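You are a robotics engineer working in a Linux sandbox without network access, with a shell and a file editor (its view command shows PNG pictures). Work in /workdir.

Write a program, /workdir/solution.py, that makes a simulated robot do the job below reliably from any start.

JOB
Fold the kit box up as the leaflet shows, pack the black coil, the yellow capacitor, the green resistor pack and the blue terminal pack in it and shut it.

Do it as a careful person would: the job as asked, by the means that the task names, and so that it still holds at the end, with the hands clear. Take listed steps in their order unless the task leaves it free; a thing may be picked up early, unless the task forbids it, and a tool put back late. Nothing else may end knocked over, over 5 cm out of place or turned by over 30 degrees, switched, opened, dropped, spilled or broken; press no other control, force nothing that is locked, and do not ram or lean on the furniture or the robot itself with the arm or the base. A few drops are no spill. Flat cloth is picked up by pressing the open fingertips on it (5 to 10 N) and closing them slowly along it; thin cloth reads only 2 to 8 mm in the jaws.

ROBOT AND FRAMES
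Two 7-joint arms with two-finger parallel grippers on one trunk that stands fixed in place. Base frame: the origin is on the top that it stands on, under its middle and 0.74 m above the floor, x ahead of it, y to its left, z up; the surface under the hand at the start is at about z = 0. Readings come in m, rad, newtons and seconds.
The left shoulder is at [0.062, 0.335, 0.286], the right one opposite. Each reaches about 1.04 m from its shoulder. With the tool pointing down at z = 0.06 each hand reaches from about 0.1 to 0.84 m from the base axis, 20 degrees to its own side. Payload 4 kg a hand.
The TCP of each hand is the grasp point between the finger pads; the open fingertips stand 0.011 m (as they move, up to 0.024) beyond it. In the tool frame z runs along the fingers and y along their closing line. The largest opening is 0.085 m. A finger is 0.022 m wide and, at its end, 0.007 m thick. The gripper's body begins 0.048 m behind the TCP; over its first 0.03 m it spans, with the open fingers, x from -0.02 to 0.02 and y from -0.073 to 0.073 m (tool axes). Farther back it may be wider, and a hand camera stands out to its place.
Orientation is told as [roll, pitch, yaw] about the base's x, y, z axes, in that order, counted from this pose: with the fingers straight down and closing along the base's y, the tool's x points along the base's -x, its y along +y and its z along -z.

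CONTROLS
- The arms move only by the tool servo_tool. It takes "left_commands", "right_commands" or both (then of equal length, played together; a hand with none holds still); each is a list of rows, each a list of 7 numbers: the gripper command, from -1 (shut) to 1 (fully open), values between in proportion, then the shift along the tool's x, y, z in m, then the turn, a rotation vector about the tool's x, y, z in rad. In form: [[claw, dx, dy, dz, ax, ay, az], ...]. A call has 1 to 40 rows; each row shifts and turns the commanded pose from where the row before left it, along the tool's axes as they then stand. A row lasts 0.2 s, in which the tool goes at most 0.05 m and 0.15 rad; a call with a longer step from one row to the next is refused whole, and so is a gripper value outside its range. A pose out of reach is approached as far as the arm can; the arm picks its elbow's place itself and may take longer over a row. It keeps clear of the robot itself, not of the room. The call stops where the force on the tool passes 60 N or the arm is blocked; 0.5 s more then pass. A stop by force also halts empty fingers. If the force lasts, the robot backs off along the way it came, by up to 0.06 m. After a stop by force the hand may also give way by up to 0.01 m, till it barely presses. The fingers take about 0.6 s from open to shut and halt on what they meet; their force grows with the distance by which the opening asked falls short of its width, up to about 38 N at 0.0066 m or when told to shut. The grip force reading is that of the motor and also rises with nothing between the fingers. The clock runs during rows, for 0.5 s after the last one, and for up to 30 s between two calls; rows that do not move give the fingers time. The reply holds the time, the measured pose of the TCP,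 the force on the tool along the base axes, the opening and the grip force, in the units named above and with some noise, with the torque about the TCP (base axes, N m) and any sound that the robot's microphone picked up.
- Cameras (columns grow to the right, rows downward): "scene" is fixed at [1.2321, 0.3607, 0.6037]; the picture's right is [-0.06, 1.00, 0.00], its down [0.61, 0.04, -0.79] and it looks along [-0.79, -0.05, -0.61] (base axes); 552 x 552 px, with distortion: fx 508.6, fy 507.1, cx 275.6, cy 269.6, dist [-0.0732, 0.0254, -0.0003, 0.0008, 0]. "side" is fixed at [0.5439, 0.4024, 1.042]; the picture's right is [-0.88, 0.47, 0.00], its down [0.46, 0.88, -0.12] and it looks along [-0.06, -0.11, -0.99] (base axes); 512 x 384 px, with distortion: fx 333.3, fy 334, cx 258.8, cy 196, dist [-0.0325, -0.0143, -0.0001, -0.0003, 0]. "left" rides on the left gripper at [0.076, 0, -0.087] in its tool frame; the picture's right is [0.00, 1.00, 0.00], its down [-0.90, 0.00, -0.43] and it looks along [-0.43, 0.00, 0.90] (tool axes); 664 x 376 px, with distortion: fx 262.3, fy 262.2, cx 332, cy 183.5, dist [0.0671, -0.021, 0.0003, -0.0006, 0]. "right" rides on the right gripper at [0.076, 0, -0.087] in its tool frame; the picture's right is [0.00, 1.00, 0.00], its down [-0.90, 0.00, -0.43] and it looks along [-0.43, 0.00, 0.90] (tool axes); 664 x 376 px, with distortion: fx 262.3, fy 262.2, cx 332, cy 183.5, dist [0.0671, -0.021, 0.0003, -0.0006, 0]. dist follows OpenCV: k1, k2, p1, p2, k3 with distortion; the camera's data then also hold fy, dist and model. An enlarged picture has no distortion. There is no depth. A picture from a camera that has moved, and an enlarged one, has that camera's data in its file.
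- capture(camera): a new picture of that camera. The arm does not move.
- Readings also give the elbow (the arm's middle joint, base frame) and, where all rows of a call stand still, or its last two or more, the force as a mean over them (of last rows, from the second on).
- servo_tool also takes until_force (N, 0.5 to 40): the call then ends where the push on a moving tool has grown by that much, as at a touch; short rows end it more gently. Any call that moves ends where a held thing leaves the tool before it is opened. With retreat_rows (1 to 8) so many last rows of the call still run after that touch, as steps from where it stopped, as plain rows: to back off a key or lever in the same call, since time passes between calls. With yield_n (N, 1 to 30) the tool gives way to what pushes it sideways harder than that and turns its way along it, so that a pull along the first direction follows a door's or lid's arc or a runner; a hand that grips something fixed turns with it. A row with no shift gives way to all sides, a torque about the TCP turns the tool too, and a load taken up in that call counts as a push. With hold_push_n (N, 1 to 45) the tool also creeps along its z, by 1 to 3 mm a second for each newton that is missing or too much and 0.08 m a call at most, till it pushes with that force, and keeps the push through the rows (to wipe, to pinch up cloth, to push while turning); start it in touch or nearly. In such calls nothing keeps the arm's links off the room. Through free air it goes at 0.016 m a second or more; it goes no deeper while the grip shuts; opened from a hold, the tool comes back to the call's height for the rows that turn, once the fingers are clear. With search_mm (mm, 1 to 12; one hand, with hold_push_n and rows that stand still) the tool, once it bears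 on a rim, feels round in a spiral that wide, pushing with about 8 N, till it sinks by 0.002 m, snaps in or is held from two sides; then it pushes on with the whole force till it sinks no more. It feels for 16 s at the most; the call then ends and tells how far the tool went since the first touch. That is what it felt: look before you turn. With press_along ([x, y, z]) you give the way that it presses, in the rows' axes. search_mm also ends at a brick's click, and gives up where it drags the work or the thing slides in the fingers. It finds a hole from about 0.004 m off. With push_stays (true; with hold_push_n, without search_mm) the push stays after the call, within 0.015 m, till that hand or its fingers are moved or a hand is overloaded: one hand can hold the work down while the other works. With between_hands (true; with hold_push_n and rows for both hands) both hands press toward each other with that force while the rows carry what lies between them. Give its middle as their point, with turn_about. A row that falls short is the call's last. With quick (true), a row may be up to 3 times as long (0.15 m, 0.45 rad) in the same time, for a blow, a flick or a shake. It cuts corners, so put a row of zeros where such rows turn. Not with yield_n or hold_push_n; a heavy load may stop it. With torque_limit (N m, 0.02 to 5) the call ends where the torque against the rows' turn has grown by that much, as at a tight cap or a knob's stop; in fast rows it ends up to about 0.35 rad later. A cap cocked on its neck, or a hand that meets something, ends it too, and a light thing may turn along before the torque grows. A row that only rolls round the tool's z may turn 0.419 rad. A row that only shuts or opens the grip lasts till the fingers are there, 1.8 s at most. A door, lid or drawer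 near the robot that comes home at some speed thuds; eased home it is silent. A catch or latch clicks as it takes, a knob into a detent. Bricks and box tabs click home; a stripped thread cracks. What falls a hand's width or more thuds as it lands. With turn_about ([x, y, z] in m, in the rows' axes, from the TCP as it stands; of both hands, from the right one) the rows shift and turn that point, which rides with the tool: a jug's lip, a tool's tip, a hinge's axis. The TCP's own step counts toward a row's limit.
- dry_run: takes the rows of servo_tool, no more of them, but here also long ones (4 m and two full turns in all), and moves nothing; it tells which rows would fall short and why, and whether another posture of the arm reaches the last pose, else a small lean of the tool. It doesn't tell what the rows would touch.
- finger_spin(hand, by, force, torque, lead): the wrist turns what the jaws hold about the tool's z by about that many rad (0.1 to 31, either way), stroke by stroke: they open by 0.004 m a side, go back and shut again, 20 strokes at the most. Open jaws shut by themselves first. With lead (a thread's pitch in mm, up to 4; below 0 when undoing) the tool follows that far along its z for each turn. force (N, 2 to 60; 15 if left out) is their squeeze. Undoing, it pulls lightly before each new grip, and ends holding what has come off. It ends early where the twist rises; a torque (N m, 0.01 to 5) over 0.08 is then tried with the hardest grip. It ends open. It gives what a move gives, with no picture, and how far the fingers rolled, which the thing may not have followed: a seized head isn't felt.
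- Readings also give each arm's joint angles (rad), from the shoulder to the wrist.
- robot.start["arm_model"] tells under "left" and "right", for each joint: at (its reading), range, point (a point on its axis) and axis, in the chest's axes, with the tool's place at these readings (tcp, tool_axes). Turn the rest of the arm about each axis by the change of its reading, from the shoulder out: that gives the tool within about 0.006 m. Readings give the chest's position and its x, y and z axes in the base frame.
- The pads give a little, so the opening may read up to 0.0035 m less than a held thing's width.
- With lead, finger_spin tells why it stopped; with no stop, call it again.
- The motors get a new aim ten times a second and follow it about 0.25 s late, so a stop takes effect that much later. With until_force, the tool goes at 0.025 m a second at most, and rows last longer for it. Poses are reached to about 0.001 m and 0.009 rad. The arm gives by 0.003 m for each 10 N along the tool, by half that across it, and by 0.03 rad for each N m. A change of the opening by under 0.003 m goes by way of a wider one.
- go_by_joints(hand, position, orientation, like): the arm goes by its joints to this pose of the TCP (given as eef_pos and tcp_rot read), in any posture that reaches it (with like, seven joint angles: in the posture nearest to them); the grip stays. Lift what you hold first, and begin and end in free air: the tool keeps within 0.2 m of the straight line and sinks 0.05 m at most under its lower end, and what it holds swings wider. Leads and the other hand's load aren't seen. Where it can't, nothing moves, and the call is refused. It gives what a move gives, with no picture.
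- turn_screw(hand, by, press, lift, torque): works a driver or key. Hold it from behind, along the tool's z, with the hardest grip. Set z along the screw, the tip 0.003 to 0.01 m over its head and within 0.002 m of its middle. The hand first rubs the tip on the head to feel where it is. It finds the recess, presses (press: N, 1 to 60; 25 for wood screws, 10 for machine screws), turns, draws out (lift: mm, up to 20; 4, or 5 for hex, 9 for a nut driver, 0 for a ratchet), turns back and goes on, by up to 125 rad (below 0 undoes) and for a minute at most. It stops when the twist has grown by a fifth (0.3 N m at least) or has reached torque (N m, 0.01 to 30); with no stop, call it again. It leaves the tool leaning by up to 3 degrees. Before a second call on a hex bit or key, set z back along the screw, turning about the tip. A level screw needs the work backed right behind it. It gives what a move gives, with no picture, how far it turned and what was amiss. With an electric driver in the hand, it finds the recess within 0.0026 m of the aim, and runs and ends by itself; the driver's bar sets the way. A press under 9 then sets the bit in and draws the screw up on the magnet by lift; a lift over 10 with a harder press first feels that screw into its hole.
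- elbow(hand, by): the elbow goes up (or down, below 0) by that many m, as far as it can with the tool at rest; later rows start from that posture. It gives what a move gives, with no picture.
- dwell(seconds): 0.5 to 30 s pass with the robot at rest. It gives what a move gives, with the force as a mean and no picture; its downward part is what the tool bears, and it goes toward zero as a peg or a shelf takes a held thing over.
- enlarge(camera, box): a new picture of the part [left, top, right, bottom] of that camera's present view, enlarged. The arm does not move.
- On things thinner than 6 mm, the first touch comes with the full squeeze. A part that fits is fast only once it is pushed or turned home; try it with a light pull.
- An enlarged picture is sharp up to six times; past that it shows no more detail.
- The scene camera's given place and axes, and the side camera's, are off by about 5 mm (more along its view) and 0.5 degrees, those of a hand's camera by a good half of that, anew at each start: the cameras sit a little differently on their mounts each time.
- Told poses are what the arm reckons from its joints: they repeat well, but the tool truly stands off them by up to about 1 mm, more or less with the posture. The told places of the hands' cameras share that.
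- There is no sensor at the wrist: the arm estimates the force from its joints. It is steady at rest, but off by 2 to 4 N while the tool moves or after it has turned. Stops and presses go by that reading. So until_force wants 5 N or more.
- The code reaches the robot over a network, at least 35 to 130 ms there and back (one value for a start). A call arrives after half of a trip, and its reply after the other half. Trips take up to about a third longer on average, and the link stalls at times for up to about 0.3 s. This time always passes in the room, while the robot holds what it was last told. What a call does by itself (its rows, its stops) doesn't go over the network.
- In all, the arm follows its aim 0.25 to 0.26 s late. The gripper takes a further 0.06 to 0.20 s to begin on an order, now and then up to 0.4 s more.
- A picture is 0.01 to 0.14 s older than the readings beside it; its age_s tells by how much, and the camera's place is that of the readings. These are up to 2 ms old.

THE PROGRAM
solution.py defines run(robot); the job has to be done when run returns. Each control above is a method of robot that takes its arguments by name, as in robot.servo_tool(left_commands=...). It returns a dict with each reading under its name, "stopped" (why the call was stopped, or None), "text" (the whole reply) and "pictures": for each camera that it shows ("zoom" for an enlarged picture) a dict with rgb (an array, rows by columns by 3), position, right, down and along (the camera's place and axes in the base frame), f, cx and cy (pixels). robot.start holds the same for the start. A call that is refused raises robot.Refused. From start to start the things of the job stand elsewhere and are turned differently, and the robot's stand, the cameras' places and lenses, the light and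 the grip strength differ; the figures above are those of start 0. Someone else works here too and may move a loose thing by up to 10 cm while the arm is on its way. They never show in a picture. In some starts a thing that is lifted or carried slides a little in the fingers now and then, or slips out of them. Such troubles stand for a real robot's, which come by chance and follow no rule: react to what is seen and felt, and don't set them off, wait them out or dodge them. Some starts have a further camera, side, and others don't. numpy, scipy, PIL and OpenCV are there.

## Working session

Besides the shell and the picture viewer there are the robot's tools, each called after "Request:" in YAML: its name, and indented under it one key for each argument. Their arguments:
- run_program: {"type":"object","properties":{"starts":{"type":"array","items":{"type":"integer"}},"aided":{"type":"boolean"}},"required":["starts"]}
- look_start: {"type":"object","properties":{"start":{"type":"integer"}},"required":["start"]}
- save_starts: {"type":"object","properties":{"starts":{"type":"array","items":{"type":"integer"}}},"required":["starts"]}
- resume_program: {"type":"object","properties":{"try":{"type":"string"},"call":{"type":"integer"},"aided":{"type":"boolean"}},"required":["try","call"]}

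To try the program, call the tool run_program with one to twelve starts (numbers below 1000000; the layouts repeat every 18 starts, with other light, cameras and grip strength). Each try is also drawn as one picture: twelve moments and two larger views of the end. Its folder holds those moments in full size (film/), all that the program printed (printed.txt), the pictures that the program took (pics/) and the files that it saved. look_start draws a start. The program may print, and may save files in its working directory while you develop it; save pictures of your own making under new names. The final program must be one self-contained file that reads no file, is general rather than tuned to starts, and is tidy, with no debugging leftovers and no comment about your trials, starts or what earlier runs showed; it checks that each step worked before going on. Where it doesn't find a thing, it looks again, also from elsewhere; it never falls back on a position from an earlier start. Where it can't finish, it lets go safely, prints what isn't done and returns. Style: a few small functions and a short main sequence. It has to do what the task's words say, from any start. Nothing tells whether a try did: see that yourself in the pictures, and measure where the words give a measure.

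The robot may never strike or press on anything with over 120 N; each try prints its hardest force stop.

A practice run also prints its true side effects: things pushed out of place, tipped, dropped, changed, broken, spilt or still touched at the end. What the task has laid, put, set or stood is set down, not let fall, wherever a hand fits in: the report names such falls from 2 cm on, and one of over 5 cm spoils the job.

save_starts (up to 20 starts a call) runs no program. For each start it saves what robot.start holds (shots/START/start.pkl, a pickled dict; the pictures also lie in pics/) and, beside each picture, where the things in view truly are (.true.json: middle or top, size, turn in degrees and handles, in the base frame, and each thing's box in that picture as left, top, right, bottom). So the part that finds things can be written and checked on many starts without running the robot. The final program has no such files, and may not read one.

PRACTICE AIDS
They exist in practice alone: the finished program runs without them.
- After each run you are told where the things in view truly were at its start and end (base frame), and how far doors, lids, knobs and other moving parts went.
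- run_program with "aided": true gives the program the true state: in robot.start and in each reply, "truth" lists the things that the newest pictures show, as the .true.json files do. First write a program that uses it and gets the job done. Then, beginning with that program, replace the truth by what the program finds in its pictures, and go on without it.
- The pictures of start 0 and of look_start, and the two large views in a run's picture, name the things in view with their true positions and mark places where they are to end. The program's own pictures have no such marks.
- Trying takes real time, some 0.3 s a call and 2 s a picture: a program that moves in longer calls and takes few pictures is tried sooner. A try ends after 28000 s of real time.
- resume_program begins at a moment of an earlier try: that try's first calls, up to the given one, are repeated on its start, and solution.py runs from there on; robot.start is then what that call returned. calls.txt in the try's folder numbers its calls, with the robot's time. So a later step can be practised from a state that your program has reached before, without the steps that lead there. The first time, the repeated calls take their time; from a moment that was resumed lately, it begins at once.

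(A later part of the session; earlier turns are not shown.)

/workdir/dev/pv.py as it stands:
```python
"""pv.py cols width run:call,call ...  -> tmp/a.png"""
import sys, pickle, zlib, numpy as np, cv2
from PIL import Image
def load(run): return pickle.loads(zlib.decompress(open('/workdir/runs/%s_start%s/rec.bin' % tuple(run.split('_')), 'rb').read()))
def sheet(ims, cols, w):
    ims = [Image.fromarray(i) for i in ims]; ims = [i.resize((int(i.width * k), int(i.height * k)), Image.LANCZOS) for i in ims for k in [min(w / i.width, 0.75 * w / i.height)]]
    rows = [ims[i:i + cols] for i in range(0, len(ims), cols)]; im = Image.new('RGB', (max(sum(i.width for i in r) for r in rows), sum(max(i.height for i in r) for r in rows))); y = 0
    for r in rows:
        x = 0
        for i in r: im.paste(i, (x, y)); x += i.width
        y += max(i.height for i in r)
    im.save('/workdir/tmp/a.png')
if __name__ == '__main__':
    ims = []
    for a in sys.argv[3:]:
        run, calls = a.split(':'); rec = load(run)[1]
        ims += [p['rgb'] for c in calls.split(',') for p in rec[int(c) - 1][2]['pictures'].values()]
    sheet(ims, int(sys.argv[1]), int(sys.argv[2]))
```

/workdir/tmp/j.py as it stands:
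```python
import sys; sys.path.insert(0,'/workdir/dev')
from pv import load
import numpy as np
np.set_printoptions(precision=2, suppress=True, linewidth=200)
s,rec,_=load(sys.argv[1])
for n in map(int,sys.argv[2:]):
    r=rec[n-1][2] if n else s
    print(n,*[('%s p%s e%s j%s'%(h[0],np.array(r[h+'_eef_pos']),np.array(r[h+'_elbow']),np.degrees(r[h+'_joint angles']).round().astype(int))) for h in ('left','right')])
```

```bash
cd /workdir && grep -E "^\[(21[2-9]|22[0-9]|33[0-9])\]" runs/058_start302/log.txt | cut -c1-230; python3 tmp/j.py 058_302 221 224 225 336;  python3 dev/pv.py 2 600 058_302:222,223
```

```text
[217] 402s take:5 L70 F9,-0,1 R85 F-1,1,-2 | 
[219]    see black [72 37] err 0.3 2.5 -0.0 
[220] 406s take:15 L48 F9,1,1 R85 F-0,2,-2 | 
[221] 409s carry:13 L48 F5,2,-1 R85 F0,1,-2 | black(311,77,86 y-161 t0)
[223]    see box [82 74] err 1.7 0.2 -0.4 lw 52/49 lfe 86/90 rfe 86/90 
[224] 413s set_down:2 L48 F-3,-1,-0 R85 F0,1,0 STOP stopped in row 2 (left hand): the force on the tool changed by as much as was asked; the c | box(317,27,2 y-37 t0) black(311,77,23 y-160 t0)
[225] 415s set_down:3 L56 F-0,-1,-1 R85 F-0,-0,1 | box(320,27,2 y-38 t0) black(313,77,14 y-162 t0)
[226] 417s rise:3 L71 F-0,-1,0 R85 F0,-0,1 | 
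[227] 423s hover:11 L85 F-2,-1,-0 R85 F0,-0,-1 | 
[331]    see blue [59 85] err 0.1 -0.9 0.3 
[332] 552s take:15 L44 F-12,2,0 R85 F-0,1,0 | 
[333] 555s carry:13 L44 F-11,2,-2 R85 F-0,-0,0 | blue(369,33,79 y7 t1)
[335]    see box [87 80] err 1.5 0.4 -0.4 flap 39/42 lw 52/49 lfe 86/90 rfe 86/90 
[336] 559s set_down:2 L44 F0,2,2 R85 F1,-1,1 STOP stopped in row 2 (left hand): the force on the tool changed by as much as was asked; the c | blue(369,33,14 y7 t1)
[337] 561s set_down:3 L52 F2,0,-1 R85 F1,-1,2 | 
[338] 563s rise:3 L67 F2,-0,1 R85 F0,-1,2 | 
[339] 566s hover:11 L85 F4,0,0 R85 F0,-1,0 | 
221 l p[0.31 0.09 0.1 ] e[0.3  0.44 0.62] j[-23  39 -56 143 -11  -6  74] r p[ 0.46 -0.57  0.36] e[ 0.2  -0.39  0.68] j[-21  21  16  70  -6  89 -23]
224 l p[0.31 0.09 0.04] e[0.38 0.44 0.54] j[-17  54 -49 145 -14 -22  84] r p[ 0.46 -0.57  0.36] e[ 0.2  -0.39  0.68] j[-21  21  16  70  -6  89 -23]
225 l p[0.31 0.09 0.16] e[0.21 0.44 0.66] j[-33  28 -65 139 -28   9  85] r p[ 0.46 -0.57  0.36] e[ 0.2  -0.39  0.68] j[-21  22  16  70  -6  89 -23]
336 l p[0.37 0.03 0.04] e[0.27 0.16 0.61] j[ 40  39  -5 109   6  32 -56] r p[ 0.46 -0.42  0.36] e[ 0.18 -0.28  0.69] j[ 25  17  54  82 -14  88 -32]
```

View /workdir/tmp/a.png

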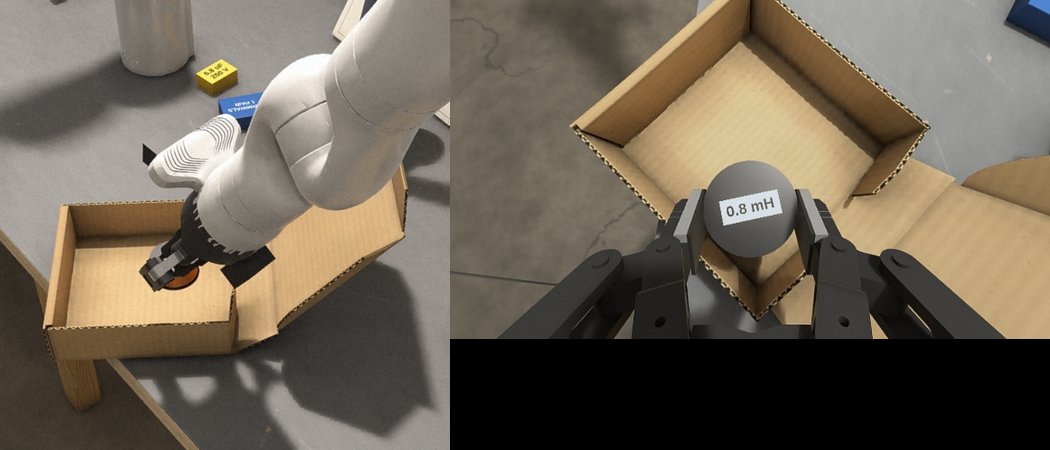

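```bash
cd /workdir; cat src/a_geometry.py src/b_vision.py
```

```text
"""Fold the kit box as its leaflet shows, pack the four parts in it and shut it.

Lengths are in metres and angles in degrees. The box frame lies under the middle of the base:
u points to the front wall, v to the left of u and z up.
"""
import contextlib
import re

import cv2
import numpy as np
from scipy import fft, ndimage
from scipy.spatial import KDTree
from scipy.spatial.transform import Rotation

X, Y, Z = np.eye(3)
FINGERS_DOWN = np.diag([-1.0, 1, -1])
HAND = {1: 'left', -1: 'right'}
SIDE = {'left': 1, 'right': -1}
OTHER = {'left': 'right', 'right': 'left'}
CELL, CELLS, CORNER = 0.005, 288, np.array([-0.3, -0.72, 0])  # the grid of table maps
GROUND = CORNER + CELL * np.moveaxis(np.mgrid[:CELLS, :CELLS, :1][..., 0], 0, -1)

PARTS = {'black coil': (0.048, 0.048, 0.021), 'yellow capacitor': (0.046, 0.032, 0.021),
         'green resistor pack': (0.066, 0.036, 0.018), 'blue terminal pack': (0.062, 0.044, 0.021)}


class Unfinished(Exception):
    """The job cannot be carried on."""


class Blocked(Exception):
    """A move did not get to its end."""


# ---------------------------------------------------------------- geometry

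def vec(*values):
    return np.array(values, float)


def cs(deg):
    return np.cos(np.radians(deg)), np.sin(np.radians(deg))


def heading(deg):
    return vec(*cs(deg), 0)


def bearing(v):
    return np.degrees(np.arctan2(v[1], v[0]))


def length(v):
    return np.linalg.norm(v, axis=-1)


def wrap(deg, period=360):
    return (deg + period / 2) % period - period / 2


def rot(axis, deg):
    return cv2.Rodrigues(axis * np.radians(deg))[0]


def axes(x, z):
    return np.array([x, np.cross(z, x), z]).T


def upright(camera, toward=0, lean=0):
    """Tool axes with the fingers down, the camera on one heading and the wrist leaning to another."""
    return rot(heading(toward + 90), lean) @ rot(Z, camera + 180) @ FINGERS_DOWN


def tip(opening):
    """How far the fingertips stand beyond the TCP."""
    return np.sqrt(0.0575 ** 2 - (opening / 2 - 0.0055) ** 2) - 0.0328


def wrist(waypoint, behind=0.31):
    return waypoint[0] - behind * waypoint[1][:, 2]


class Frame:
    def __init__(self, origin=np.zeros(3), turn=np.eye(3)):
        self.origin, self.turn = origin, turn

    def point(self, p):
        return self.origin + np.asarray(p) @ self.turn.T

    def local(self, p):
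        return (p - self.origin) @ self.turn

    def hinged(self, pivot, axis, deg):
        turn = rot(axis, deg)
        return Frame(self.point(pivot - turn @ pivot), self.turn @ turn)

    def pitched(self, deg):
        """The frame of the tray when it is tipped about its front edge."""
        return self.hinged(0.0928 * X, Y, deg)

    def folded(self, **angles):
        """The frame that rides with the last of a chain of folded panels."""
        for name, deg in angles.items():
            self = self.hinged(*PANELS[name][1:3], deg)
        return self

    def tips(self, p, turn, opening=0.0, finger=np.zeros(3), edge=0.0):
        """The waypoint that puts the fingertips, or the one on the side given by finger, at p."""
        across = np.sign(turn[:, 1] @ finger) * opening / 2
        return self.point(p - turn @ vec(edge, across, tip(opening))), self.turn @ turn, opening


def lying(pose):
    return Frame(vec(pose[0], pose[1], 0), rot(Z, pose[2]))


def rim(corners, *heights):
    """Points round the lower and the upper face of a prism."""
    ring = np.concatenate([np.linspace(a, b, int(length(b - a) / 0.005) + 1, endpoint=False)
                           for a, b in zip(corners, np.roll(corners, -1, 0))])
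    return np.array([np.c_[ring, np.full(len(ring), z)] for z in heights])


def blank():
    """The panels of the blank, drawn in mm: name -> (parent, point on the crease, its axis, rim)."""
    across = {'base': (None, (-91.3, 86.4), (91.3, 86.4)),
              'front': ('base', (91.3, 88.2), (142.4, 88.2)),
              'top': ('front', (142.4, 85), (149.4, 85)),
              'inner': ('top', (149.4, 84), (198.5, 81)),
              'back': ('base', (-91.3, 88.2), (-142.4, 88.2)),
              'lid': ('back', (-142.4, 83), (-316, 83)),
              'flap': ('lid', (-316, 78), (-358, 67))}
    panels = {name: (parent, (half[0][0], 0), -np.sign(half[0][0]) * Y, half + [(u, -v) for u, v in half[::-1]])
              for name, (parent, *half) in across.items()}
    wing = vec((-310, 82.2), (-294, 125.5), (-198, 125.5), (-177, 120), (-160, 105), (-150, 82.2))
    for s, name in HAND.items():
        panels[name + '_wing'] = 'lid', (0, s * 82.2), s * X, wing * (1, s)
        panels[name + '_side'] = 'base', (0, s * 86.4), s * X, vec((-88, 86.4), (88, 86.4), (88, 138), (-88, 138)) * (1, s)
        for e, end in ((1, '_front'), (-1, '_back')):
            ear = vec((88.2, 89.5), (146, 89.5), (146, 126), (127, 136), (88.2, 136)) * (e, s)
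            panels[name + end + '_ear'] = name + '_side', (e * 88.2, 0), -e * Y, ear
    return {name: (parent, vec(*crease, 1.5) / 1000, axis, rim(vec(*corners) / 1000, 0, 0.003))
            for name, (parent, crease, axis, corners) in panels.items()}


PANELS = blank()
SQUARE, ROUND = vec((1, 1), (-1, 1), (-1, -1), (1, -1)) / 2, np.c_[cs(np.arange(0, 360, 11.25))] / 2
COIL = rim(0.043 * ROUND, 0.002, 0.019), rim(0.048 * ROUND, 0.019, 0.021), rim(SQUARE * (0.032, 0.014), 0.021, 0.021)


def shape(thing, state):
    """The rims of the convex pieces of the box or of a part, in the base frame."""
    if thing in PARTS:
        long, wide, high = PARTS[thing]
        pieces = COIL if thing == 'black coil' else [rim(SQUARE * (long, wide), 0, high)]
        return [lying(state[thing]).point(points) for points in pieces]
    frames = {'base': lying(state['box']).pitched(state['pitch'])}
    for name, (parent, pivot, axis, _) in list(PANELS.items())[1:]:
        frames[name] = frames[parent].hinged(pivot, axis, state[name])
    return [frame.point(PANELS[name][3]) for name, frame in frames.items()]


# ---------------------------------------------------------------- vision

def project(pic, points, state):
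    """Pixels of points, allowing for how the camera really sits on its mount."""
    d = (points - pic['position']) @ np.array([pic['right'], pic['down'], pic['along']]).T
    mount = state.get(pic.get('camera'), np.zeros(6))
    d = d @ cv2.Rodrigues(mount[3:])[0] + mount[:3]
    xy = d[..., :2] / np.maximum(d[..., 2:], 0.02)
    k1, k2 = pic.get('dist', (0, 0))[:2]
    r2 = np.minimum((xy ** 2).sum(-1, keepdims=True), 2.5)
    return xy * (1 + r2 * (k1 + r2 * k2)) * (pic['f'], pic.get('fy', pic['f'])) + (pic['cx'], pic['cy'])


def sample(image, pixels, outside=np.nan):
    return ndimage.map_coordinates(image, [pixels[..., 1], pixels[..., 0]], order=1, cval=outside)


def blur(image, sigma):
    return cv2.GaussianBlur(image.astype(np.float32), (0, 0), sigma)


def ramp(value, zero, one):
    return np.clip((value - zero) / (one - zero), 0, 1)


def develop(pic, camera, casts):
    """Add log colours relative to the table's, which is the coldest large surface in view."""
    r, g, b = cv2.split(np.log(blur(pic['rgb'], 0.8) + 8))
    lit, warm = (g > np.log(70)) & (g < np.log(240)), r - b
    if camera not in casts:
        table = lit & (abs(warm - np.percentile(warm[lit], 8)) < 0.05)
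        casts[camera] = np.median((r - g)[table]), np.median((g - b)[table])
    red, green = casts[camera]
    level = np.median(np.r_[g[lit & (abs(warm - red - green) < 0.03)], np.full(2000, np.log(145))])
    return {**pic, 'cx': pic['cx'] - 0.5, 'cy': pic['cy'] - 0.5, 'camera': camera, 'size': g.shape,
            'tones': (r - g - red, g - b - green, g - level)}


def colour(pic, thing):
    """How much each pixel looks like the thing, from 0 to 1. The coil is known by its winding and its label."""
    if thing in pic:
        return pic[thing]
    red, green, light = pic['tones']
    centimetre = 0.01 * pic['f'] / pic['position'][2]
    if thing == 'table':
        like = (abs(blur(red + green, 1.5)) < 0.06) & (light > -1.2) & (light < 0.3) & (pic['rgb'][..., 1] < 232)
    elif thing == 'box':
        like = ramp(green + red / 2, 0.05, 0.29) * ramp(green, 0.6, 0.45) * ramp(red, -0.15, -0.05)
    elif thing == 'black coil':
        grey = ramp(blur(abs(red) + abs(green), centimetre / 4), 0.3, 0.2)
        alone = ramp(blur(grey * ramp(light, 0.25, 0.4), 3 * centimetre), 0.22, 0.12)
        spot = light - ndimage.grey_opening(light, int(1.6 * centimetre))
        label = grey * alone * ramp(spot, 0.1, 0.35) * ramp(light + spot / 2, 0.05, 0.4)
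        like = np.maximum(label, ramp(red - 0.6 * green, 0.04, 0.1) * ramp(red, 0.15, 0.3))
    else:
        like = {'yellow capacitor': ramp(green - red, 0.27, 0.58) * ramp(red, -0.15, -0.08),
                'green resistor pack': ramp(red, -0.05, -0.3) * ramp(green, 0.03, 0.1),
                'blue terminal pack': ramp(green, -0.1, -0.3) * ramp(red, -0.05, -0.15)}[thing]
        near = ndimage.distance_transform_edt(blur(like, 1) < 0.4) < 4 * centimetre
        like = np.maximum(like, near * ramp(light, 0.2, 0.4) * ramp(green, 0.2, 0.15) / 2)
    pic[thing] = like.astype(np.float32)
    return pic[thing]


def silhouette(pic, thing, state):
    """The pixels that should have the thing's colour. The coil's second piece, its flange, covers the first."""
    mask = np.zeros(pic['size'], np.float32)
    for n, points in enumerate(shape(thing, state)):
        hull = cv2.convexHull((project(pic, points, state).reshape(-1, 2) * 8).astype(np.int32))
        cv2.fillConvexPoly(mask, hull, int((thing, n) != ('black coil', 1)), shift=3)
    return mask


def hidden(pic, arms):
    """The pixels that the arms, given as chains of points, may cover."""
    mask = np.zeros(pic['size'], np.uint8)
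    for point in arms:
        depth = (point - pic['position']) @ pic['along']
        if depth > 0.1:
            cv2.circle(mask, project(pic, point, {}).astype(int).tolist(), int(0.06 * pic['f'] / depth), 1, -1)
    return mask


def looking_down(position):
    """The camera at a given place whose picture is the grid of table maps."""
    cy, cx, f = (position - CORNER) / CELL
    return {'position': position, 'right': Y, 'down': X, 'along': -Z, 'f': f, 'cx': cx, 'cy': cy, 'size': (CELLS, CELLS)}


def search(pics, thing, state, yaws, region):
    """The pose in a region of the table at which the thing's silhouette matches the pictures best."""
    maps = [sample(colour(pic, thing) * (1 - 0.6 * pic['hidden']), project(pic, GROUND, state), 0) for pic in pics]
    spectra = [fft.rfft2(image - blur(image, 5)) for image in maps]
    cell = tuple(((state[thing] - CORNER)[:2] / CELL).astype(int))
    found = []
    for yaw in yaws:
        guess = {**state, thing: GROUND[cell] + yaw * Z}
        masks = [silhouette(looking_down(pic['position']), thing, guess) for pic in pics]
        match = fft.irfft2(sum(spectrum * fft.rfft2(mask).conj() for spectrum, mask in zip(spectra, masks)))
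        match = np.roll(match, cell, (0, 1))[region]
        found.append((match.max(), *GROUND[region][match.argmax(), :2], yaw))
    return vec(*max(found)[1:])


def gauge(pics, state, crease):
    """The angle of a crease whose silhouette matches best; the expected one where the pictures don't tell."""
    contrasts = [(colour(pic, 'box') - blur(colour(pic, 'box'), 6)) / 2.4 for pic in pics]

    def match(deg):
        masks = [silhouette(pic, 'box', {**state, crease: deg}) for pic in pics]
        return sum(map(np.vdot, contrasts, masks)) - 4 * np.sqrt(abs(deg - state[crease]))

    return max(np.arange(state[crease], min(state[crease], 0) - 4, -4), key=match)


def outline(pic, thing, state, reach):
    """For each rim point: its outward normal in the picture (in metres a pixel, zero if it is not on
    the outline) and the place along that normal at which the thing's colour ends (NaN if unseen)."""
    rims = [project(pic, points, state) for points in shape(thing, state)]
    at = np.concatenate(rims, 1)
    normal = np.concatenate([np.roll(r, 1, 1) - np.roll(r, -1, 1) for r in rims], 1)[..., ::-1] * (1, -1)
    normal /= length(normal)[..., None] + 1e-9
    mask = silhouette(pic, thing, state)
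    normal *= np.nan_to_num(np.trunc(1.1 * (sample(mask, at - 2 * normal) - sample(mask, at + 2 * normal))))[..., None]
    pixel = (np.concatenate(shape(thing, state), 1) - pic['position']) @ pic['along'] / pic['f']
    on = normal.any(-1) & (pixel * pic['f'] > 0.05) & (sample(pic['hidden'], at, 1) == 0)
    steps = np.linspace(-1, 1, 41)
    line = at[on, None] + normal[on, None] * (steps * reach / pixel[on, None])[..., None]
    drop = np.nan_to_num(sum(np.sign(k) * sample(colour(pic, thing), line - k * normal[on, None]) for k in (-3, -1, 1, 3)))
    best = (drop * (1 - 0.3 * steps ** 2)).argmax(1)
    normal *= (on * pixel)[..., None]
    edge = np.full(on.shape, np.nan)
    edge[on] = np.where((drop.max(1) > 0.45) & (best % 40 > 0), (line[range(len(best)), best] * normal[on]).sum(-1), np.nan)
    return normal, edge


def fit(pics, thing, state, slack, reaches=(0.02, 0.012, 0.006, 0.005)):
    """Move the entries of the state named in slack till the thing's outline lies on its edges in the
    pictures. Returns the new state and the share of the outline that each picture bears out."""
    cuts = np.cumsum([np.size(s) for s in slack.values()])

    def moved(x):
        return {**state, **{k: state[k] + s * part.squeeze() for (k, s), part in zip(slack.items(), np.split(x, cuts))}}

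    def misses(x):
        now = moved(x)
        points = np.concatenate(shape(thing, now), 1)
        return np.concatenate([((project(pic, points, now) * normal).sum(-1) - edge)[np.isfinite(edge)]
                               for pic, (normal, edge) in zip(pics, seen)])

    x, unit = np.zeros(cuts[-1]), np.eye(cuts[-1])
    for reach in reaches:
        seen = [outline(pic, thing, moved(x), reach) for pic in pics]
        miss = left = misses(x)
        slope = np.array([misses(x + 0.01 * e) - miss for e in unit]) / 0.01
        for _ in range(8):
            weighted = slope / (1 + (4 * left / reach) ** 2) ** 2 / 0.003 ** 2
            step = -np.linalg.solve(weighted @ slope.T + unit, weighted @ miss + x)
            left = miss + step @ slope
        x = x + step
    hits = np.split(abs(left) < 0.0025, np.cumsum([np.isfinite(edge).sum() for _, edge in seen]))
    return moved(x), [hit.sum() / (8 + normal.any(-1).sum()) for hit, (normal, _) in zip(hits, seen)]
```

```bash
cd /workdir; cat src/c_rig.py src/d_table.py
```

```text
# ---------------------------------------------------------------- the robot

class Rig:
    """Both arms and the cameras, and what is known of the things on the table.

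    A waypoint is (TCP position, tool axes, opening). The state holds (x, y, yaw) of the box and of
    each part, the angle of each crease and how each camera sits on its mount."""

    def __init__(self, robot):
        self.robot, self.reply, self.casts, self.clicks = robot, robot.start, {}, 0
        self.aim = {hand: self.pose(hand) for hand in OTHER}
        self.shoulder = {hand: np.add(self.reply['chest position'], self.reply['arm_model'][hand]['point'][1])
                         for hand in OTHER}
        self.in_reach = (GROUND[..., 0] > -0.1) & np.any([length(GROUND - s) < 0.97 for s in self.shoulder.values()], 0)
        self.state = {**dict.fromkeys([*PANELS, 'pitch'], 0.0), **dict.fromkeys(['box', *PARTS], GROUND.mean((0, 1))),
                      **dict.fromkeys(['scene', *OTHER], np.zeros(6))}

    @property
    def box(self):
        return lying(self.state['box'])

    def opening(self, hand):
        return self.reply[hand + '_opening']

    def pose(self, hand):
        turn = Rotation.from_euler('xyz', self.reply[hand + '_tcp_rot']).as_matrix() @ FINGERS_DOWN
        return vec(*self.reply[hand + '_eef_pos']), turn, self.opening(hand)

    def posture(self, hand, waypoint):
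        """How far the wrist is from the shoulder, and how far the camera is turned from facing away from it."""
        arm = wrist(waypoint) - self.shoulder[hand]
        return length(arm), wrap(bearing(waypoint[1][:, 0]) - bearing(arm))

    def unwind(self, hand, waypoint):
        """Go by the joints to a waypoint with the fingers down, in the plain elbow-up posture."""
        first, last = -SIDE[hand] * vec(bearing(waypoint[0] - self.shoulder[hand]), self.posture(hand, waypoint)[1])
        like = np.radians([first, 28, 0, 80, 0, 72, last])
        angles = Rotation.from_matrix(waypoint[1] @ FINGERS_DOWN).as_euler('xyz')
        try:
            self.reply = self.robot.go_by_joints(hand=hand, position=waypoint[0].tolist(), orientation=angles.tolist(),
                                                 like=like.tolist())
            self.aim[hand] = self.pose(hand) if self.reply['stopped'] else waypoint
        except self.robot.Refused:
            self.move(**{hand: [waypoint]})

    def roll(self, hand, waypoint):
        """The turn about the upright to a waypoint, the long way round if the last joint has no room for the short."""
        joint = -SIDE[hand] * np.degrees(self.reply[hand + '_joint angles'][6])
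        now, then = (self.posture(hand, w)[1] for w in (self.aim[hand], waypoint))
        short = wrap(bearing(waypoint[1][:, 0]) - bearing(self.aim[hand][1][:, 0]))
        end = joint + wrap(now - joint) + short + wrap(then - now - short)
        return short - 360 * np.sign(end) * (abs(end) > 195 and abs(short) > 15)

    def path(self, hand, waypoints, step):
        """Waypoints one row apart."""
        path = [self.aim[hand]]
        (p, turn, _), first = path[0], waypoints[0]
        roll = self.roll(hand, first)
        if abs(roll) > 110 and max(turn[2, 2], first[1][2, 2]) < -0.6:
            waypoints = [((p + first[0]) / 2, upright(bearing(turn[:, 0]) + roll / 2), first[2]), *waypoints]
        for goal, goal_turn, opening in waypoints:
            p, turn, _ = path[-1]
            spin = Rotation.from_matrix(turn.T @ goal_turn).as_rotvec()
            rows = int(max(length(goal - p) / step, length(spin) / 0.14)) + 1
            path += [(p + (goal - p) * t, turn @ cv2.Rodrigues(spin * t)[0], opening) for t in np.linspace(0, 1, rows + 1)[1:]]
        return path[1:]

    def row(self, hand, waypoint):
        (p, turn, _), self.aim[hand] = self.aim[hand], waypoint
        spin = Rotation.from_matrix(turn.T @ waypoint[1]).as_rotvec()
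        return vec(min(1, waypoint[2] / 0.0425 - 1), *(waypoint[0] - p) @ turn, *spin).tolist()

    def reaches(self, hand, waypoints):
        """Whether a dry run gets a hand through the waypoints."""
        aim = self.aim[hand]
        rows = [self.row(hand, waypoint) for waypoint in self.path(hand, waypoints, 0.04)[::-2][::-1]]
        self.aim[hand] = aim
        return hand + ' hand would fall short' not in self.robot.dry_run(**{hand + '_commands': rows})

    def move(self, step=0.04, touch=None, **ways):
        """Take the hands through their waypoints; a hand without any keeps its aim.
        Returns True if the move ended early at a touch of the given force."""
        paths = {hand: self.path(hand, ways.get(hand) or [self.aim[hand]], step) for hand in OTHER}
        count = max(map(len, paths.values()))
        paths = {hand: path + path[-1:] * (count - len(path)) for hand, path in paths.items()}
        rows = {hand + '_commands': [self.row(hand, waypoint) for waypoint in path[:40]] for hand, path in paths.items()}
        self.reply = self.robot.servo_tool(**rows, **({'until_force': touch} if touch else {}))
        self.clicks += str(self.reply.get('heard')).count('click')
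        stop, done = self.reply['stopped'], 40
        for hand in OTHER:
            aim = self.aim[hand]
            short = hand + ' hand out of reach' in self.reply['text']
            if stop or short:
                self.aim[hand] = (*self.pose(hand)[:2], aim[2])
            if short and not stop and length(aim[0] - self.aim[hand][0]) > 0.012:
                raise Blocked(f'the {hand} hand cannot reach')
        if stop:
            if 'held thing' not in stop:
                if touch:
                    return True
                raise Blocked(stop)
            done = int(re.search(r'row (\d+)|$', stop).group(1) or min(count, 40)) - 1
        return done < count and self.move(step, touch, **{hand: path[done:] for hand, path in paths.items()})

    def go(self, hand, waypoints, touch=None):
        return self.move(touch=touch, **{hand: waypoints})

    def settle(self):
        """Rows are relative, so the aims drift. Set them by the readings; both hands must be in free air."""
        for hand, (_, turn, opening) in self.aim.items():
            p, read, _ = self.pose(hand)
            self.aim[hand] = p, Rotation.from_matrix([turn, turn, read]).mean().as_matrix(), opening

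    def picture(self, camera, points=None):
        """A new picture; from the scene camera, enlarged to the given points if they are in its view."""
        whole = self.robot.start['pictures']['scene']
        pixels = np.zeros((1, 2)) if points is None else project(whole, points, {}).reshape(-1, 2)
        half = np.ptp(pixels, axis=0).max() / 2 + 25
        middle = (pixels.min(0) + pixels.max(0)) / 2
        crop = np.clip([middle - half, middle + half], 0, whole['rgb'].shape[1::-1]).round()
        if min(crop[1] - crop[0]) > 40:
            pic = self.robot.enlarge(camera=camera, box=crop.ravel().tolist())['pictures']['zoom']
        else:
            pic = self.robot.capture(camera=camera)['pictures'][camera]
        joints = [(s * (1, 1, 0), s, self.reply[hand + '_elbow'], wrist(self.aim[hand]), wrist(self.aim[hand], 0.06))
                  for hand, s in self.shoulder.items()]
        pic = develop(pic, camera, self.casts)
        pic['hidden'] = hidden(pic, np.concatenate([np.linspace(a, b, 10) for arm in joints for a, b in zip(arm, arm[1:])]))
        return pic

    def views(self, thing, hands=OTHER):
        return [self.picture('scene', np.concatenate(shape(thing, self.state), 1)), *map(self.picture, hands)]


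# ---------------------------------------------------------------- finding things

def parked(hand, work=np.zeros(3)):
    """Up and out of the way of the other hand's work."""
    s = SIDE[hand]
    return Frame().tips(vec(0.46, s * max(0.28, s * work[1] + 0.24), 0.35), upright(s * 60), 0.085)


def rise(rig, height=0.15):
    """Open the fingers and lift both hands straight up."""
    now = {hand: (p, turn, max(0.06, rig.opening(hand) + 0.015)) for hand, (p, turn, _) in rig.aim.items()}
    rig.move(**{hand: [w] * 4 + [(np.maximum(w[0], (-1, -1, height)), *w[1:])] for hand, w in now.items()})


def let_go(rig):
    """Lower whatever part is held till it rests on something, then take both hands away."""
    for hand in OTHER:
        for _ in range(3 * int(rig.aim[hand][2] == 0 and rig.opening(hand) > 0.025)):
            p, turn, _ = rig.aim[hand]
            with contextlib.suppress(Blocked):
                rig.go(hand, [(vec(p[0], p[1], 0.02), turn, 0)], touch=12)
                break
    rise(rig)


def attempt(rig, action, *arguments):
    """Carry out an action, letting go if it is blocked, and bring the hands back above the box."""
    try:
        action(rig, *arguments)
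        hover(rig)
    except Blocked as reason:
        print(f'{action.__name__} was broken off: {reason}')
        let_go(rig)
        find(rig, 'box', look_round(rig, rig.box.origin))
        hover(rig)


def inside(rig, name):
    return rig.state['front'] > 60 and abs(rig.box.local(rig.state[name])[:2]).max() < 0.08


def hover(rig):
    """Both hands above the base with their cameras on the outside, where all cameras see the box.
    A hand that has reached far across comes back first, and an arm that has wound itself up is unwound."""
    x, y, yaw = rig.state['box']

    def above(hand, z=0.2):
        return lying((max(x, 0.34), y, np.clip(yaw, -10, 10))).tips(vec(0, SIDE[hand] * 0.12, z), upright(SIDE[hand] * 90), 0.085)

    for s, hand in HAND.items():
        if s * (rig.aim[hand][0][1] - y) < -0.12:
            rig.go(hand, [above(hand)])
    rig.move(**{hand: [above(hand)] for hand in OTHER})
    for hand in OTHER:
        if abs(rig.reply[hand + '_joint angles'][2]) > 1.1:
            rig.go(hand, [above(hand, 0.32)])
            rig.unwind(hand, above(hand, 0.32))
            rig.go(hand, [above(hand)])
    rig.settle()


def find(rig, thing, pics, slack=None):
    """Update the pose of the box or of a part, searching for it if it is not where it was. True if seen."""
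    span = 48 if rig.state['left_side'] else 180
    turn, yaws, rate = (3, np.arange(-span, span, 4), np.mean) if thing == 'box' else (20, np.arange(0, 180, 15), max)
    enough = 0.55 if thing == 'black coil' else 0.33
    slack = {thing: vec(0.01, 0.01, turn), **(slack or {})}
    state, shares = fit(pics, thing, rig.state, slack)
    if rate(shares) < 0.55:
        moved = dict(rig.state)
        for _ in range(2):
            moved[thing] = search(pics, thing, moved, wrap(rig.state[thing][2] + yaws), rig.in_reach)
        state, shares = max((state, shares), fit(pics, thing, moved, slack), key=lambda found: sum(found[1]))
    if rate(shares) > enough:
        rig.state = state
    return rate(shares) > enough


def locate(rig, hands=OTHER, **expected):
    """Look at the box. Returns the creases that stand well short of their expected angles."""
    rig.state.update(expected)
    slack = {name: 4 for name in [*PANELS, 'pitch'] if abs(rig.state[name]) > 3}
    pics = rig.views('box', hands)
    if not find(rig, 'box', pics, slack) and not find(rig, 'box', [rig.picture('scene')], slack):
        raise Blocked('the box is not in sight')
    for name in expected:
        rig.state[name] = gauge(pics, rig.state, name)
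    return [name for name, deg in expected.items() if rig.state[name] < deg - (8 if name == 'lid' else 22)]


def look_round(rig, middle):
    """Pictures of the table round a point, from two sides with each hand and from the scene camera."""
    frame, pics = lying((np.clip(middle[0], 0.36, 0.45), np.clip(middle[1], -0.15, 0.15), 0)), []
    rise(rig)
    leftward = 2 * frame.origin[1] > rig.aim['left'][0][1] + rig.aim['right'][0][1]
    for s, hand in sorted(HAND.items(), reverse=bool(leftward)):
        rig.unwind(hand, frame.tips(vec(0.13, s * 0.14, 0.32), upright(-s * 25), 0.085))
    pics += map(rig.picture, OTHER)
    rig.move(**{hand: [frame.tips(vec(0, s * 0.16, 0.3), upright(s * 100 + 10), 0.085)] for s, hand in HAND.items()})
    return pics + [*map(rig.picture, OTHER), rig.picture('scene')]


def survey(rig):
    """Find the flat blank, calibrate the cameras on it, find the parts and map the table."""
    find(rig, 'box', [rig.picture('scene')])
    rise(rig, 0.36)
    pics, mount = [], np.repeat((0.003, 0.005), 3)
    for aside in (0, -0.2, 0.2):
        pics += look_round(rig, rig.box.point(-0.08 * X) + aside * Y)
        slack = {'left': mount, 'right': mount, 'scene': 2 * mount}
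        missing = [] if find(rig, 'box', pics, slack) and find(rig, 'box', pics + rig.views('box', ()), slack) else ['box']
        missing += [name for name in PARTS if not find(rig, name, pics)]
        if not missing:
            parts = np.mean([rig.state[name] for name in PARTS], 0)
            return Table(rig, pics + (look_round(rig, parts) if abs(parts[1] - rig.box.origin[1]) > 0.25 else []))
    raise Unfinished('not found: ' + ', '.join(missing))


# ---------------------------------------------------------------- room on the table

FLAT = np.concatenate([np.linspace(-0.3 * X, 0.06 * X, 10), *[points[0, ::5] for *_, points in PANELS.values()]])
NOTCHES = vec(*[((0.156, s * 0.096, 0), (-0.155, -s * 0.121, 0)) for s in HAND])
SLID = np.r_[FLAT, (NOTCHES + 0.02 * np.sign(NOTCHES)).reshape(-1, 3)]
FINGER_ROOM = vec((0, 0.17, 0), (0, -0.17, 0), (0.23, -0.02, 0), (0.23, 0.045, 0))
CAMERA_ROOM = vec(*[(u, s * v, 0) for s in HAND for u, v in ((-0.17, 0.16), (-0.06, 0.19), (0, 0.19), (0.06, 0.19), (0.17, 0.16))])
PRESSED = vec((0, 0.06, 0), (0, -0.06, 0), (0.06, 0.04, 0), (0.1, -0.05, 0))


def placed(poses, points):
    """Points of the box frame in the base frame, for many poses (x, y, yaw) at once."""
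    c, s = cs(poses[..., 2, None, None])
    return poses[..., None, :] * (1, 1, 0) + c * points + s * np.cross(Z, points)


def lack(value, wanted):
    return np.maximum(wanted - value, 0)


def clearance(state, name, points):
    """How far points are from a part, along the table."""
    beyond = abs(lying(state[name]).local(points)) - vec(*PARTS[name]) / 2
    return length(np.maximum(beyond[..., :2], 0))


class Table:
    """Maps of how far each spot is from the table's edge and from what else stands on it."""

    def __init__(self, rig, pics):
        self.rig = rig
        views = [sample(colour(pic, 'table') * (1 - pic['hidden']), project(pic, GROUND, rig.state), 0) for pic in pics]
        bare = ndimage.binary_opening(np.max(views, 0) > 0.5)
        ours = np.any([silhouette(looking_down(100 * Z), thing, rig.state) for thing in ('box', *PARTS)], 0)
        labels = ndimage.label(ndimage.binary_closing(bare | ours, iterations=4))[0]
        clear = labels == np.median(labels[ours])
        top = cv2.fillConvexPoly(np.uint8(clear & bare), cv2.convexHull(cv2.findNonZero(np.uint8(clear & bare))), 1) > 0
        odd = ndimage.binary_opening(top & ~clear, iterations=2)
        taken = ndimage.binary_propagation(odd & ndimage.binary_erosion(top, iterations=12), mask=odd)
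        top &= taken | ~odd  # odd patches that only skirt the edge are floor
        for post in (Z, *rig.shoulder.values()):
            taken |= length((GROUND - post)[..., :2]) < 0.048
        self.maps = {name: (ndimage.distance_transform_edt(mask) - ndimage.distance_transform_edt(~mask)) * CELL
                     for name, mask in (('edge', top), ('things', ~taken))}
        self.goal = self.work_place()

    def room(self, name, points):
        cells = np.clip(np.rint((points - CORNER) / CELL).astype(int), 0, CELLS - 1)
        return self.maps[name][cells[..., 0], cells[..., 1]].min(-1)

    def work_place(self):
        """The pose of the blank at which both hands reach all round it and have room."""
        poses = np.mgrid[0.26:0.56:0.01, -0.1:0.3:0.01, -40:13:2].reshape(3, -1).T
        left, right = (length((placed(poses, vec(*spots)) - self.rig.shoulder[hand])[..., :2]) for hand, spots in
                       (('left', [(-0.12, 0.125, 0)]), ('right', [(0.09, -0.05, 0), (0, -0.16, 0)])))
        low = np.r_[SLID, FINGER_ROOM]
        misfit = lack(self.room('things', placed(poses, low)), 0.015) + lack(self.room('edge', placed(poses, PRESSED)), 0.015)
        faults = (10 * misfit + lack(self.room('things', placed(poses, CAMERA_ROOM)), 0.02) + lack(poses[:, 2], -4) / 600
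                  + lack(0.69, right.max(1)) + lack(np.c_[left, right].min(1), 0.275))
        in_way = sum(clearance(self.rig.state, name, placed(poses, low)).min(1) < 0.02 for name in PARTS)
        return poses[np.argmin(60 * faults + length((poses - (0.45, 0.16, -4)) / (0.2, 0.2, 30)) + 0.15 * in_way)]

    def route(self):
        """Poses along which the blank can slide to the goal, found by bending the straight way at random."""
        start, goal, random, found = self.rig.state['box'], self.goal, np.random.default_rng(0), []
        blend = np.array([np.interp(np.linspace(0, 3, 25), range(4), knot) for knot in np.eye(4)]).T
        turn = wrap(goal[2] - start[2])
        for turn in [turn] + [turn - 360 * np.sign(turn)] * int(abs(turn) > 120):
            best = np.linspace(start, (*goal[:2], start[2] + turn), 4)
            for spread in 0.06 * 0.75 ** np.arange(9):
                knots = np.repeat(best[None], 80, 0)
                knots[1:, 1:3] += random.normal(size=(79, 2, 3)) * spread * (1, 1, 200)
                poses = blend @ knots
                swept = placed(poses, SLID)
                faults = lack(self.room('things', swept), 0.02) + lack(self.room('edge', placed(poses, PRESSED)), 0.01)
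                cost = ((1 + 100 * faults[:, 1:]) * length(np.diff(swept, axis=1)).mean(2)).sum(1)
                best = knots[cost.argmin()]
            found.append((cost.min(), blend @ best))
        return min(found, key=lambda way: way[0])[1]

    def free_spot(self, name, keep_off, hand, reach):
        """The nearest spot for a part that is clear of the given points and of all else, and handy for an arm."""
        spots, state = GROUND[::3, ::3].reshape(-1, 3), self.rig.state
        ways = np.linspace(spots, state[name] * (1, 1, 0), 10, axis=1)
        arm, across = length((spots - self.rig.shoulder[hand])[:, :2]), -SIDE[hand] * spots[:, 1]
        faults = (lack(self.room('edge', ways[:, :1]), 0.06) + lack(self.room('things', ways[:, :1]), 0.11)
                  + lack(self.room('things', ways), 0.1) + lack(KDTree(keep_off).query(spots)[0], 0.075)
                  + sum(lack(clearance(state, other, spots), 0.07) for other in PARTS if other != name)
                  + lack(arm, 0.28) + lack(reach, arm) + lack(spots[:, 0], 0.15) + lack(0.06, across) / 15)
        return spots[np.argmin(30 * faults + length(spots - ways[:, -1]))]


def slide(rig, table, poses):
    """Slide the flat blank as far along the poses as the arms can with ease and without crossing. It is caged
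    between shut fingers that stand in front of one front ear and behind the back ear across from it."""
    def at(hand, notch, camera, pose, out, z):
        p = lying(pose).point(notch + out * np.sign(notch) * (0.5, 1, 0))
        arm = (p - rig.shoulder[hand])[:2]
        lean = 25 * (0.5 - length(arm))
        return Frame().tips(p + (z + abs(lean) / 6000) * Z, upright(pose[2] + camera, bearing(arm), lean))

    def ways(cage, poses, out=0.0, heights=(-0.002,)):
        return {hand: [at(hand, *finger, pose, out, z) for pose in poses for z in heights] for hand, *finger in cage}

    def gains(cage):
        faults = [strain(rig, table, 'left', left) + strain(rig, table, 'right', right) + lack(left[0][1], right[0][1] - 0.05)
                  for left, right in zip(*ways(cage, poses).values())]
        return np.arange(len(poses)) - 1000 * np.maximum.accumulate(faults)

    cage = max(([*zip(OTHER, notches[::k], (a, -b))] for notches in NOTCHES for k in HAND for a in (90, -90) for b in (90, -90)),
               key=lambda cage: gains(cage).max())
    poses = poses[:gains(cage).argmax() + 1]
    rig.move(**ways(cage, poses[:1], 0.012, (0.08, 0.03)))
    if rig.move(touch=20, **ways(cage, poses[:1], 0.012)):
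        raise Blocked('something is in the way of the fingers')
    rig.move(**ways(cage, [poses[0], *ndimage.zoom(poses, (3, 1), order=1, mode='nearest')]))
    rig.move(**ways(cage, poses[-1:], 0.006, (-0.001, 0.002, 0.05)))
    rig.state['box'] = vec(*poses[-1, :2], wrap(poses[-1, 2]))


def drag(rig, poses):
    """Draw the box along the poses by its left side wall."""
    def at(pose, z, opening):
        return lying(pose).tips(vec(0, 0.088, z), upright(0), opening)

    first, last = poses[0], poses[-1]
    rig.move(left=[at(first, z, 0.045) for z in (0.09, 0.09, 0.03)] + [at(first, 0.03, 0)] * 5, right=[parked('right')])
    rig.go('left', [at(pose, 0.03, 0) for pose in poses[::3]] + [at(last, z, 0.045) for z in (0.03, 0.03, 0.03, 0.03, 0.09)])
    rig.state['box'] = last


def make_room(rig, table):
    """Bring the box to where it can be folded, first putting aside the parts that are in its way."""
    flat = rig.state['left_side'] < 30
    needed = np.r_[SLID, FINGER_ROOM]
    needed = needed[needed[:, 0] < 0.09] if rig.state['front'] > 60 else needed
    near = 0.022 if flat else 0.08
    for _ in range(14):
        pics, outside = [rig.picture('scene')], [name for name in PARTS if not inside(rig, name)]
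        for name in outside:
            find(rig, name, pics)
        there = length(placed(table.goal, needed) - placed(rig.state['box'], needed)).max() < near
        way = rig.state['box'][None] if there else table.route()
        swept = placed(way, needed).reshape(-1, 3)
        blocking = [name for name in outside if clearance(rig.state, name, swept).min() < (0.012 if there else 0.02)]
        if blocking:
            attempt(rig, put_aside, table, blocking[0], swept, 0.82)
        elif there:
            return
        elif flat:
            attempt(rig, slide, table, way)
            near *= 1.2
        else:
            attempt(rig, drag, way)
        locate(rig)
    raise Unfinished('there is no room to work on the box')


# ---------------------------------------------------------------- handling the parts

def holding(spot, camera, lean, width, z, opening=0.0):
    """The waypoint at which the pads hold a part that is z above the spot."""
    p = spot * (1, 1, 0) + 0.007 * cs(lean)[1] * heading(camera) + (z + 0.006 + abs(lean) / 9000) * Z
    return (*Frame().tips(p, upright(camera, camera + 180, lean), width)[:2], opening)


def strain(rig, table, hand, waypoint):
    """How far a waypoint is outside what the arm does with ease, clear of the trunk and of other things."""
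    arm, roll = rig.posture(hand, waypoint)
    trunk = length(np.linspace(rig.shoulder[hand], wrist(waypoint), 30)[:, :2]).min()
    body = Frame(*waypoint[:2]).point([(0, 0.07, -0.06), (0, -0.07, -0.06), (0.09, 0, -0.09), (0, 0, -0.15), (0, 0, -0.3)])
    return (lack(0.71, arm) + lack(arm, 0.26) + lack(160, abs(roll)) / 500 + lack(trunk, 0.11)
            + lack(wrist(waypoint)[0], 0.08) + lack(table.room('things', body), 0.01) / 6)


def best_grip(rig, table, name, hands=OTHER, least_lean=-30):
    """The hand, camera heading, lean and width for taking a part, keeping the fingers off its neighbours."""
    state, (long, wide, _) = rig.state, PARTS[name]
    usual = 'left' if state[name][1] > -0.1 else 'right'

    def cost(grip):
        hand, camera, lean, width = grip
        waypoint = holding(state[name], *grip[1:], 0)
        fingers = lying((*state[name][:2], camera)).point(np.outer((1, -1), (width / 2 + 0.016) * Y))
        tight = sum(lack(clearance(state, other, fingers).min(), 0.018) for other in PARTS if other != name)
        tight += inside(rig, name) * lack(0.068, abs(rig.box.local(fingers)).max())
        faults = 3 * strain(rig, table, hand, waypoint) + tight
        return 3000 * faults + max(lean, -2 * lean) + 400 * width + abs(rig.posture(hand, waypoint)[1]) / 30 + 30 * (hand != usual)

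    grips = sorted(((hand, state[name][2] + turn, lean, long if turn % 180 else wide)
                    for hand in hands for turn in range(0, 360, 15 if long == wide else 90)
                    for lean in (-25, -15, 0, 15, 25, 35, 45) if lean >= least_lean), key=cost)
    return next((grip for grip in grips[:12] if rig.reaches(grip[0], [holding(state[name], *grip[1:], z, grip[3] + 0.015)
                                                                      for z in (0.13, 0)])), grips[0])


def take(rig, table, name, *limits):
    """Grip a part, after a last look from right above it. Returns the grip, or None if that failed."""
    for _ in range(4):
        hand, *grip = best_grip(rig, table, name, *limits)
        was, opening = rig.state[name], min(0.085, grip[2] + 0.022)
        rig.move(**{hand: [holding(was, *grip, z, opening) for z in (0.13, 0.075)], OTHER[hand]: [parked(OTHER[hand], was)]})
        if not find(rig, name, rig.views(name, [hand])):
            if not find(rig, name, look_round(rig, was)):
                return None
        elif length((rig.state[name] - was) / (1, 1, 1000)) < 0.015:
            break
    else:
        return None
    spot = rig.state[name]
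    grip[0] += spot[2] - was[2]
    rig.go(hand, [holding(spot, *grip, z, opening) for z in (0.06, 0.045, 0.03, 0.015, 0.005, 0)]
           + [holding(spot, *grip, 0)] * 6)
    return (hand, *grip) if rig.opening(hand) > 0.012 else None


def carry(rig, name, grip, spot, camera):
    """Carry a gripped part low over the table, and round the shoulder, till it hangs above a spot.
    Returns the grip as it then is."""
    hand, first, lean, width = grip
    start = rig.state[name] * (1, 1, 0)
    rolls = [rig.posture(hand, holding(p, c, lean, width, 0))[1] for p, c in ((start, first), (spot, camera))]
    turn = rolls[1] - rolls[0] + wrap(camera - first - rolls[1] + rolls[0])
    shares = np.linspace(0, 1, 2 + int(length(spot - start) / 0.04))
    places = start + np.outer(shares, spot - start)
    for place, share in zip(places[1:-1], shares[1:]):
        arm = (wrist(holding(place, first + turn * share, lean, width, 0)) - rig.shoulder[hand]) * (1, 1, 0)
        place += arm / length(arm) * lack(length(arm), 0.26)
    heights = np.interp(abs(rig.box.local(places))[:, :2].max(1), (0.16, 0.2), (0.075 if rig.state['front'] else 0.032, 0.032))
    rig.go(hand, [holding(p, first + turn * k, lean, width, z) for p, k, z in zip(places, shares, heights)])
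    rig.state[name] = vec(*spot[:2], rig.state[name][2] + turn)
    if rig.opening(hand) < 0.012:
        raise Blocked(f'the {name} slipped out')
    return hand, camera, lean, width


def set_down(rig, grip, spot):
    hand, *grip = grip
    rig.go(hand, [holding(spot, *grip, spot[2])], touch=12)
    rig.go(hand, [holding(spot, *grip, spot[2] + z, rig.opening(hand) + 0.008) for z in (0, 0, 0, 0, 0.02, 0.13)])


def put_aside(rig, table, name, keep_off, reach):
    hand = best_grip(rig, table, name)[0]
    spot = table.free_spot(name, keep_off, hand, reach)
    arm = (spot - rig.shoulder[hand])[:2]
    grip = take(rig, table, name, [hand], min(45, (length(arm) - 0.7) * 200))
    if grip:
        camera = min(bearing(arm) + np.arange(-150, 151, 15),
                     key=lambda c: strain(rig, table, hand, holding(spot, c, *grip[2:], 0)) + abs(wrap(c - grip[1])) / 20000)
        set_down(rig, carry(rig, name, grip, spot, camera), spot)
    rise(rig)
```

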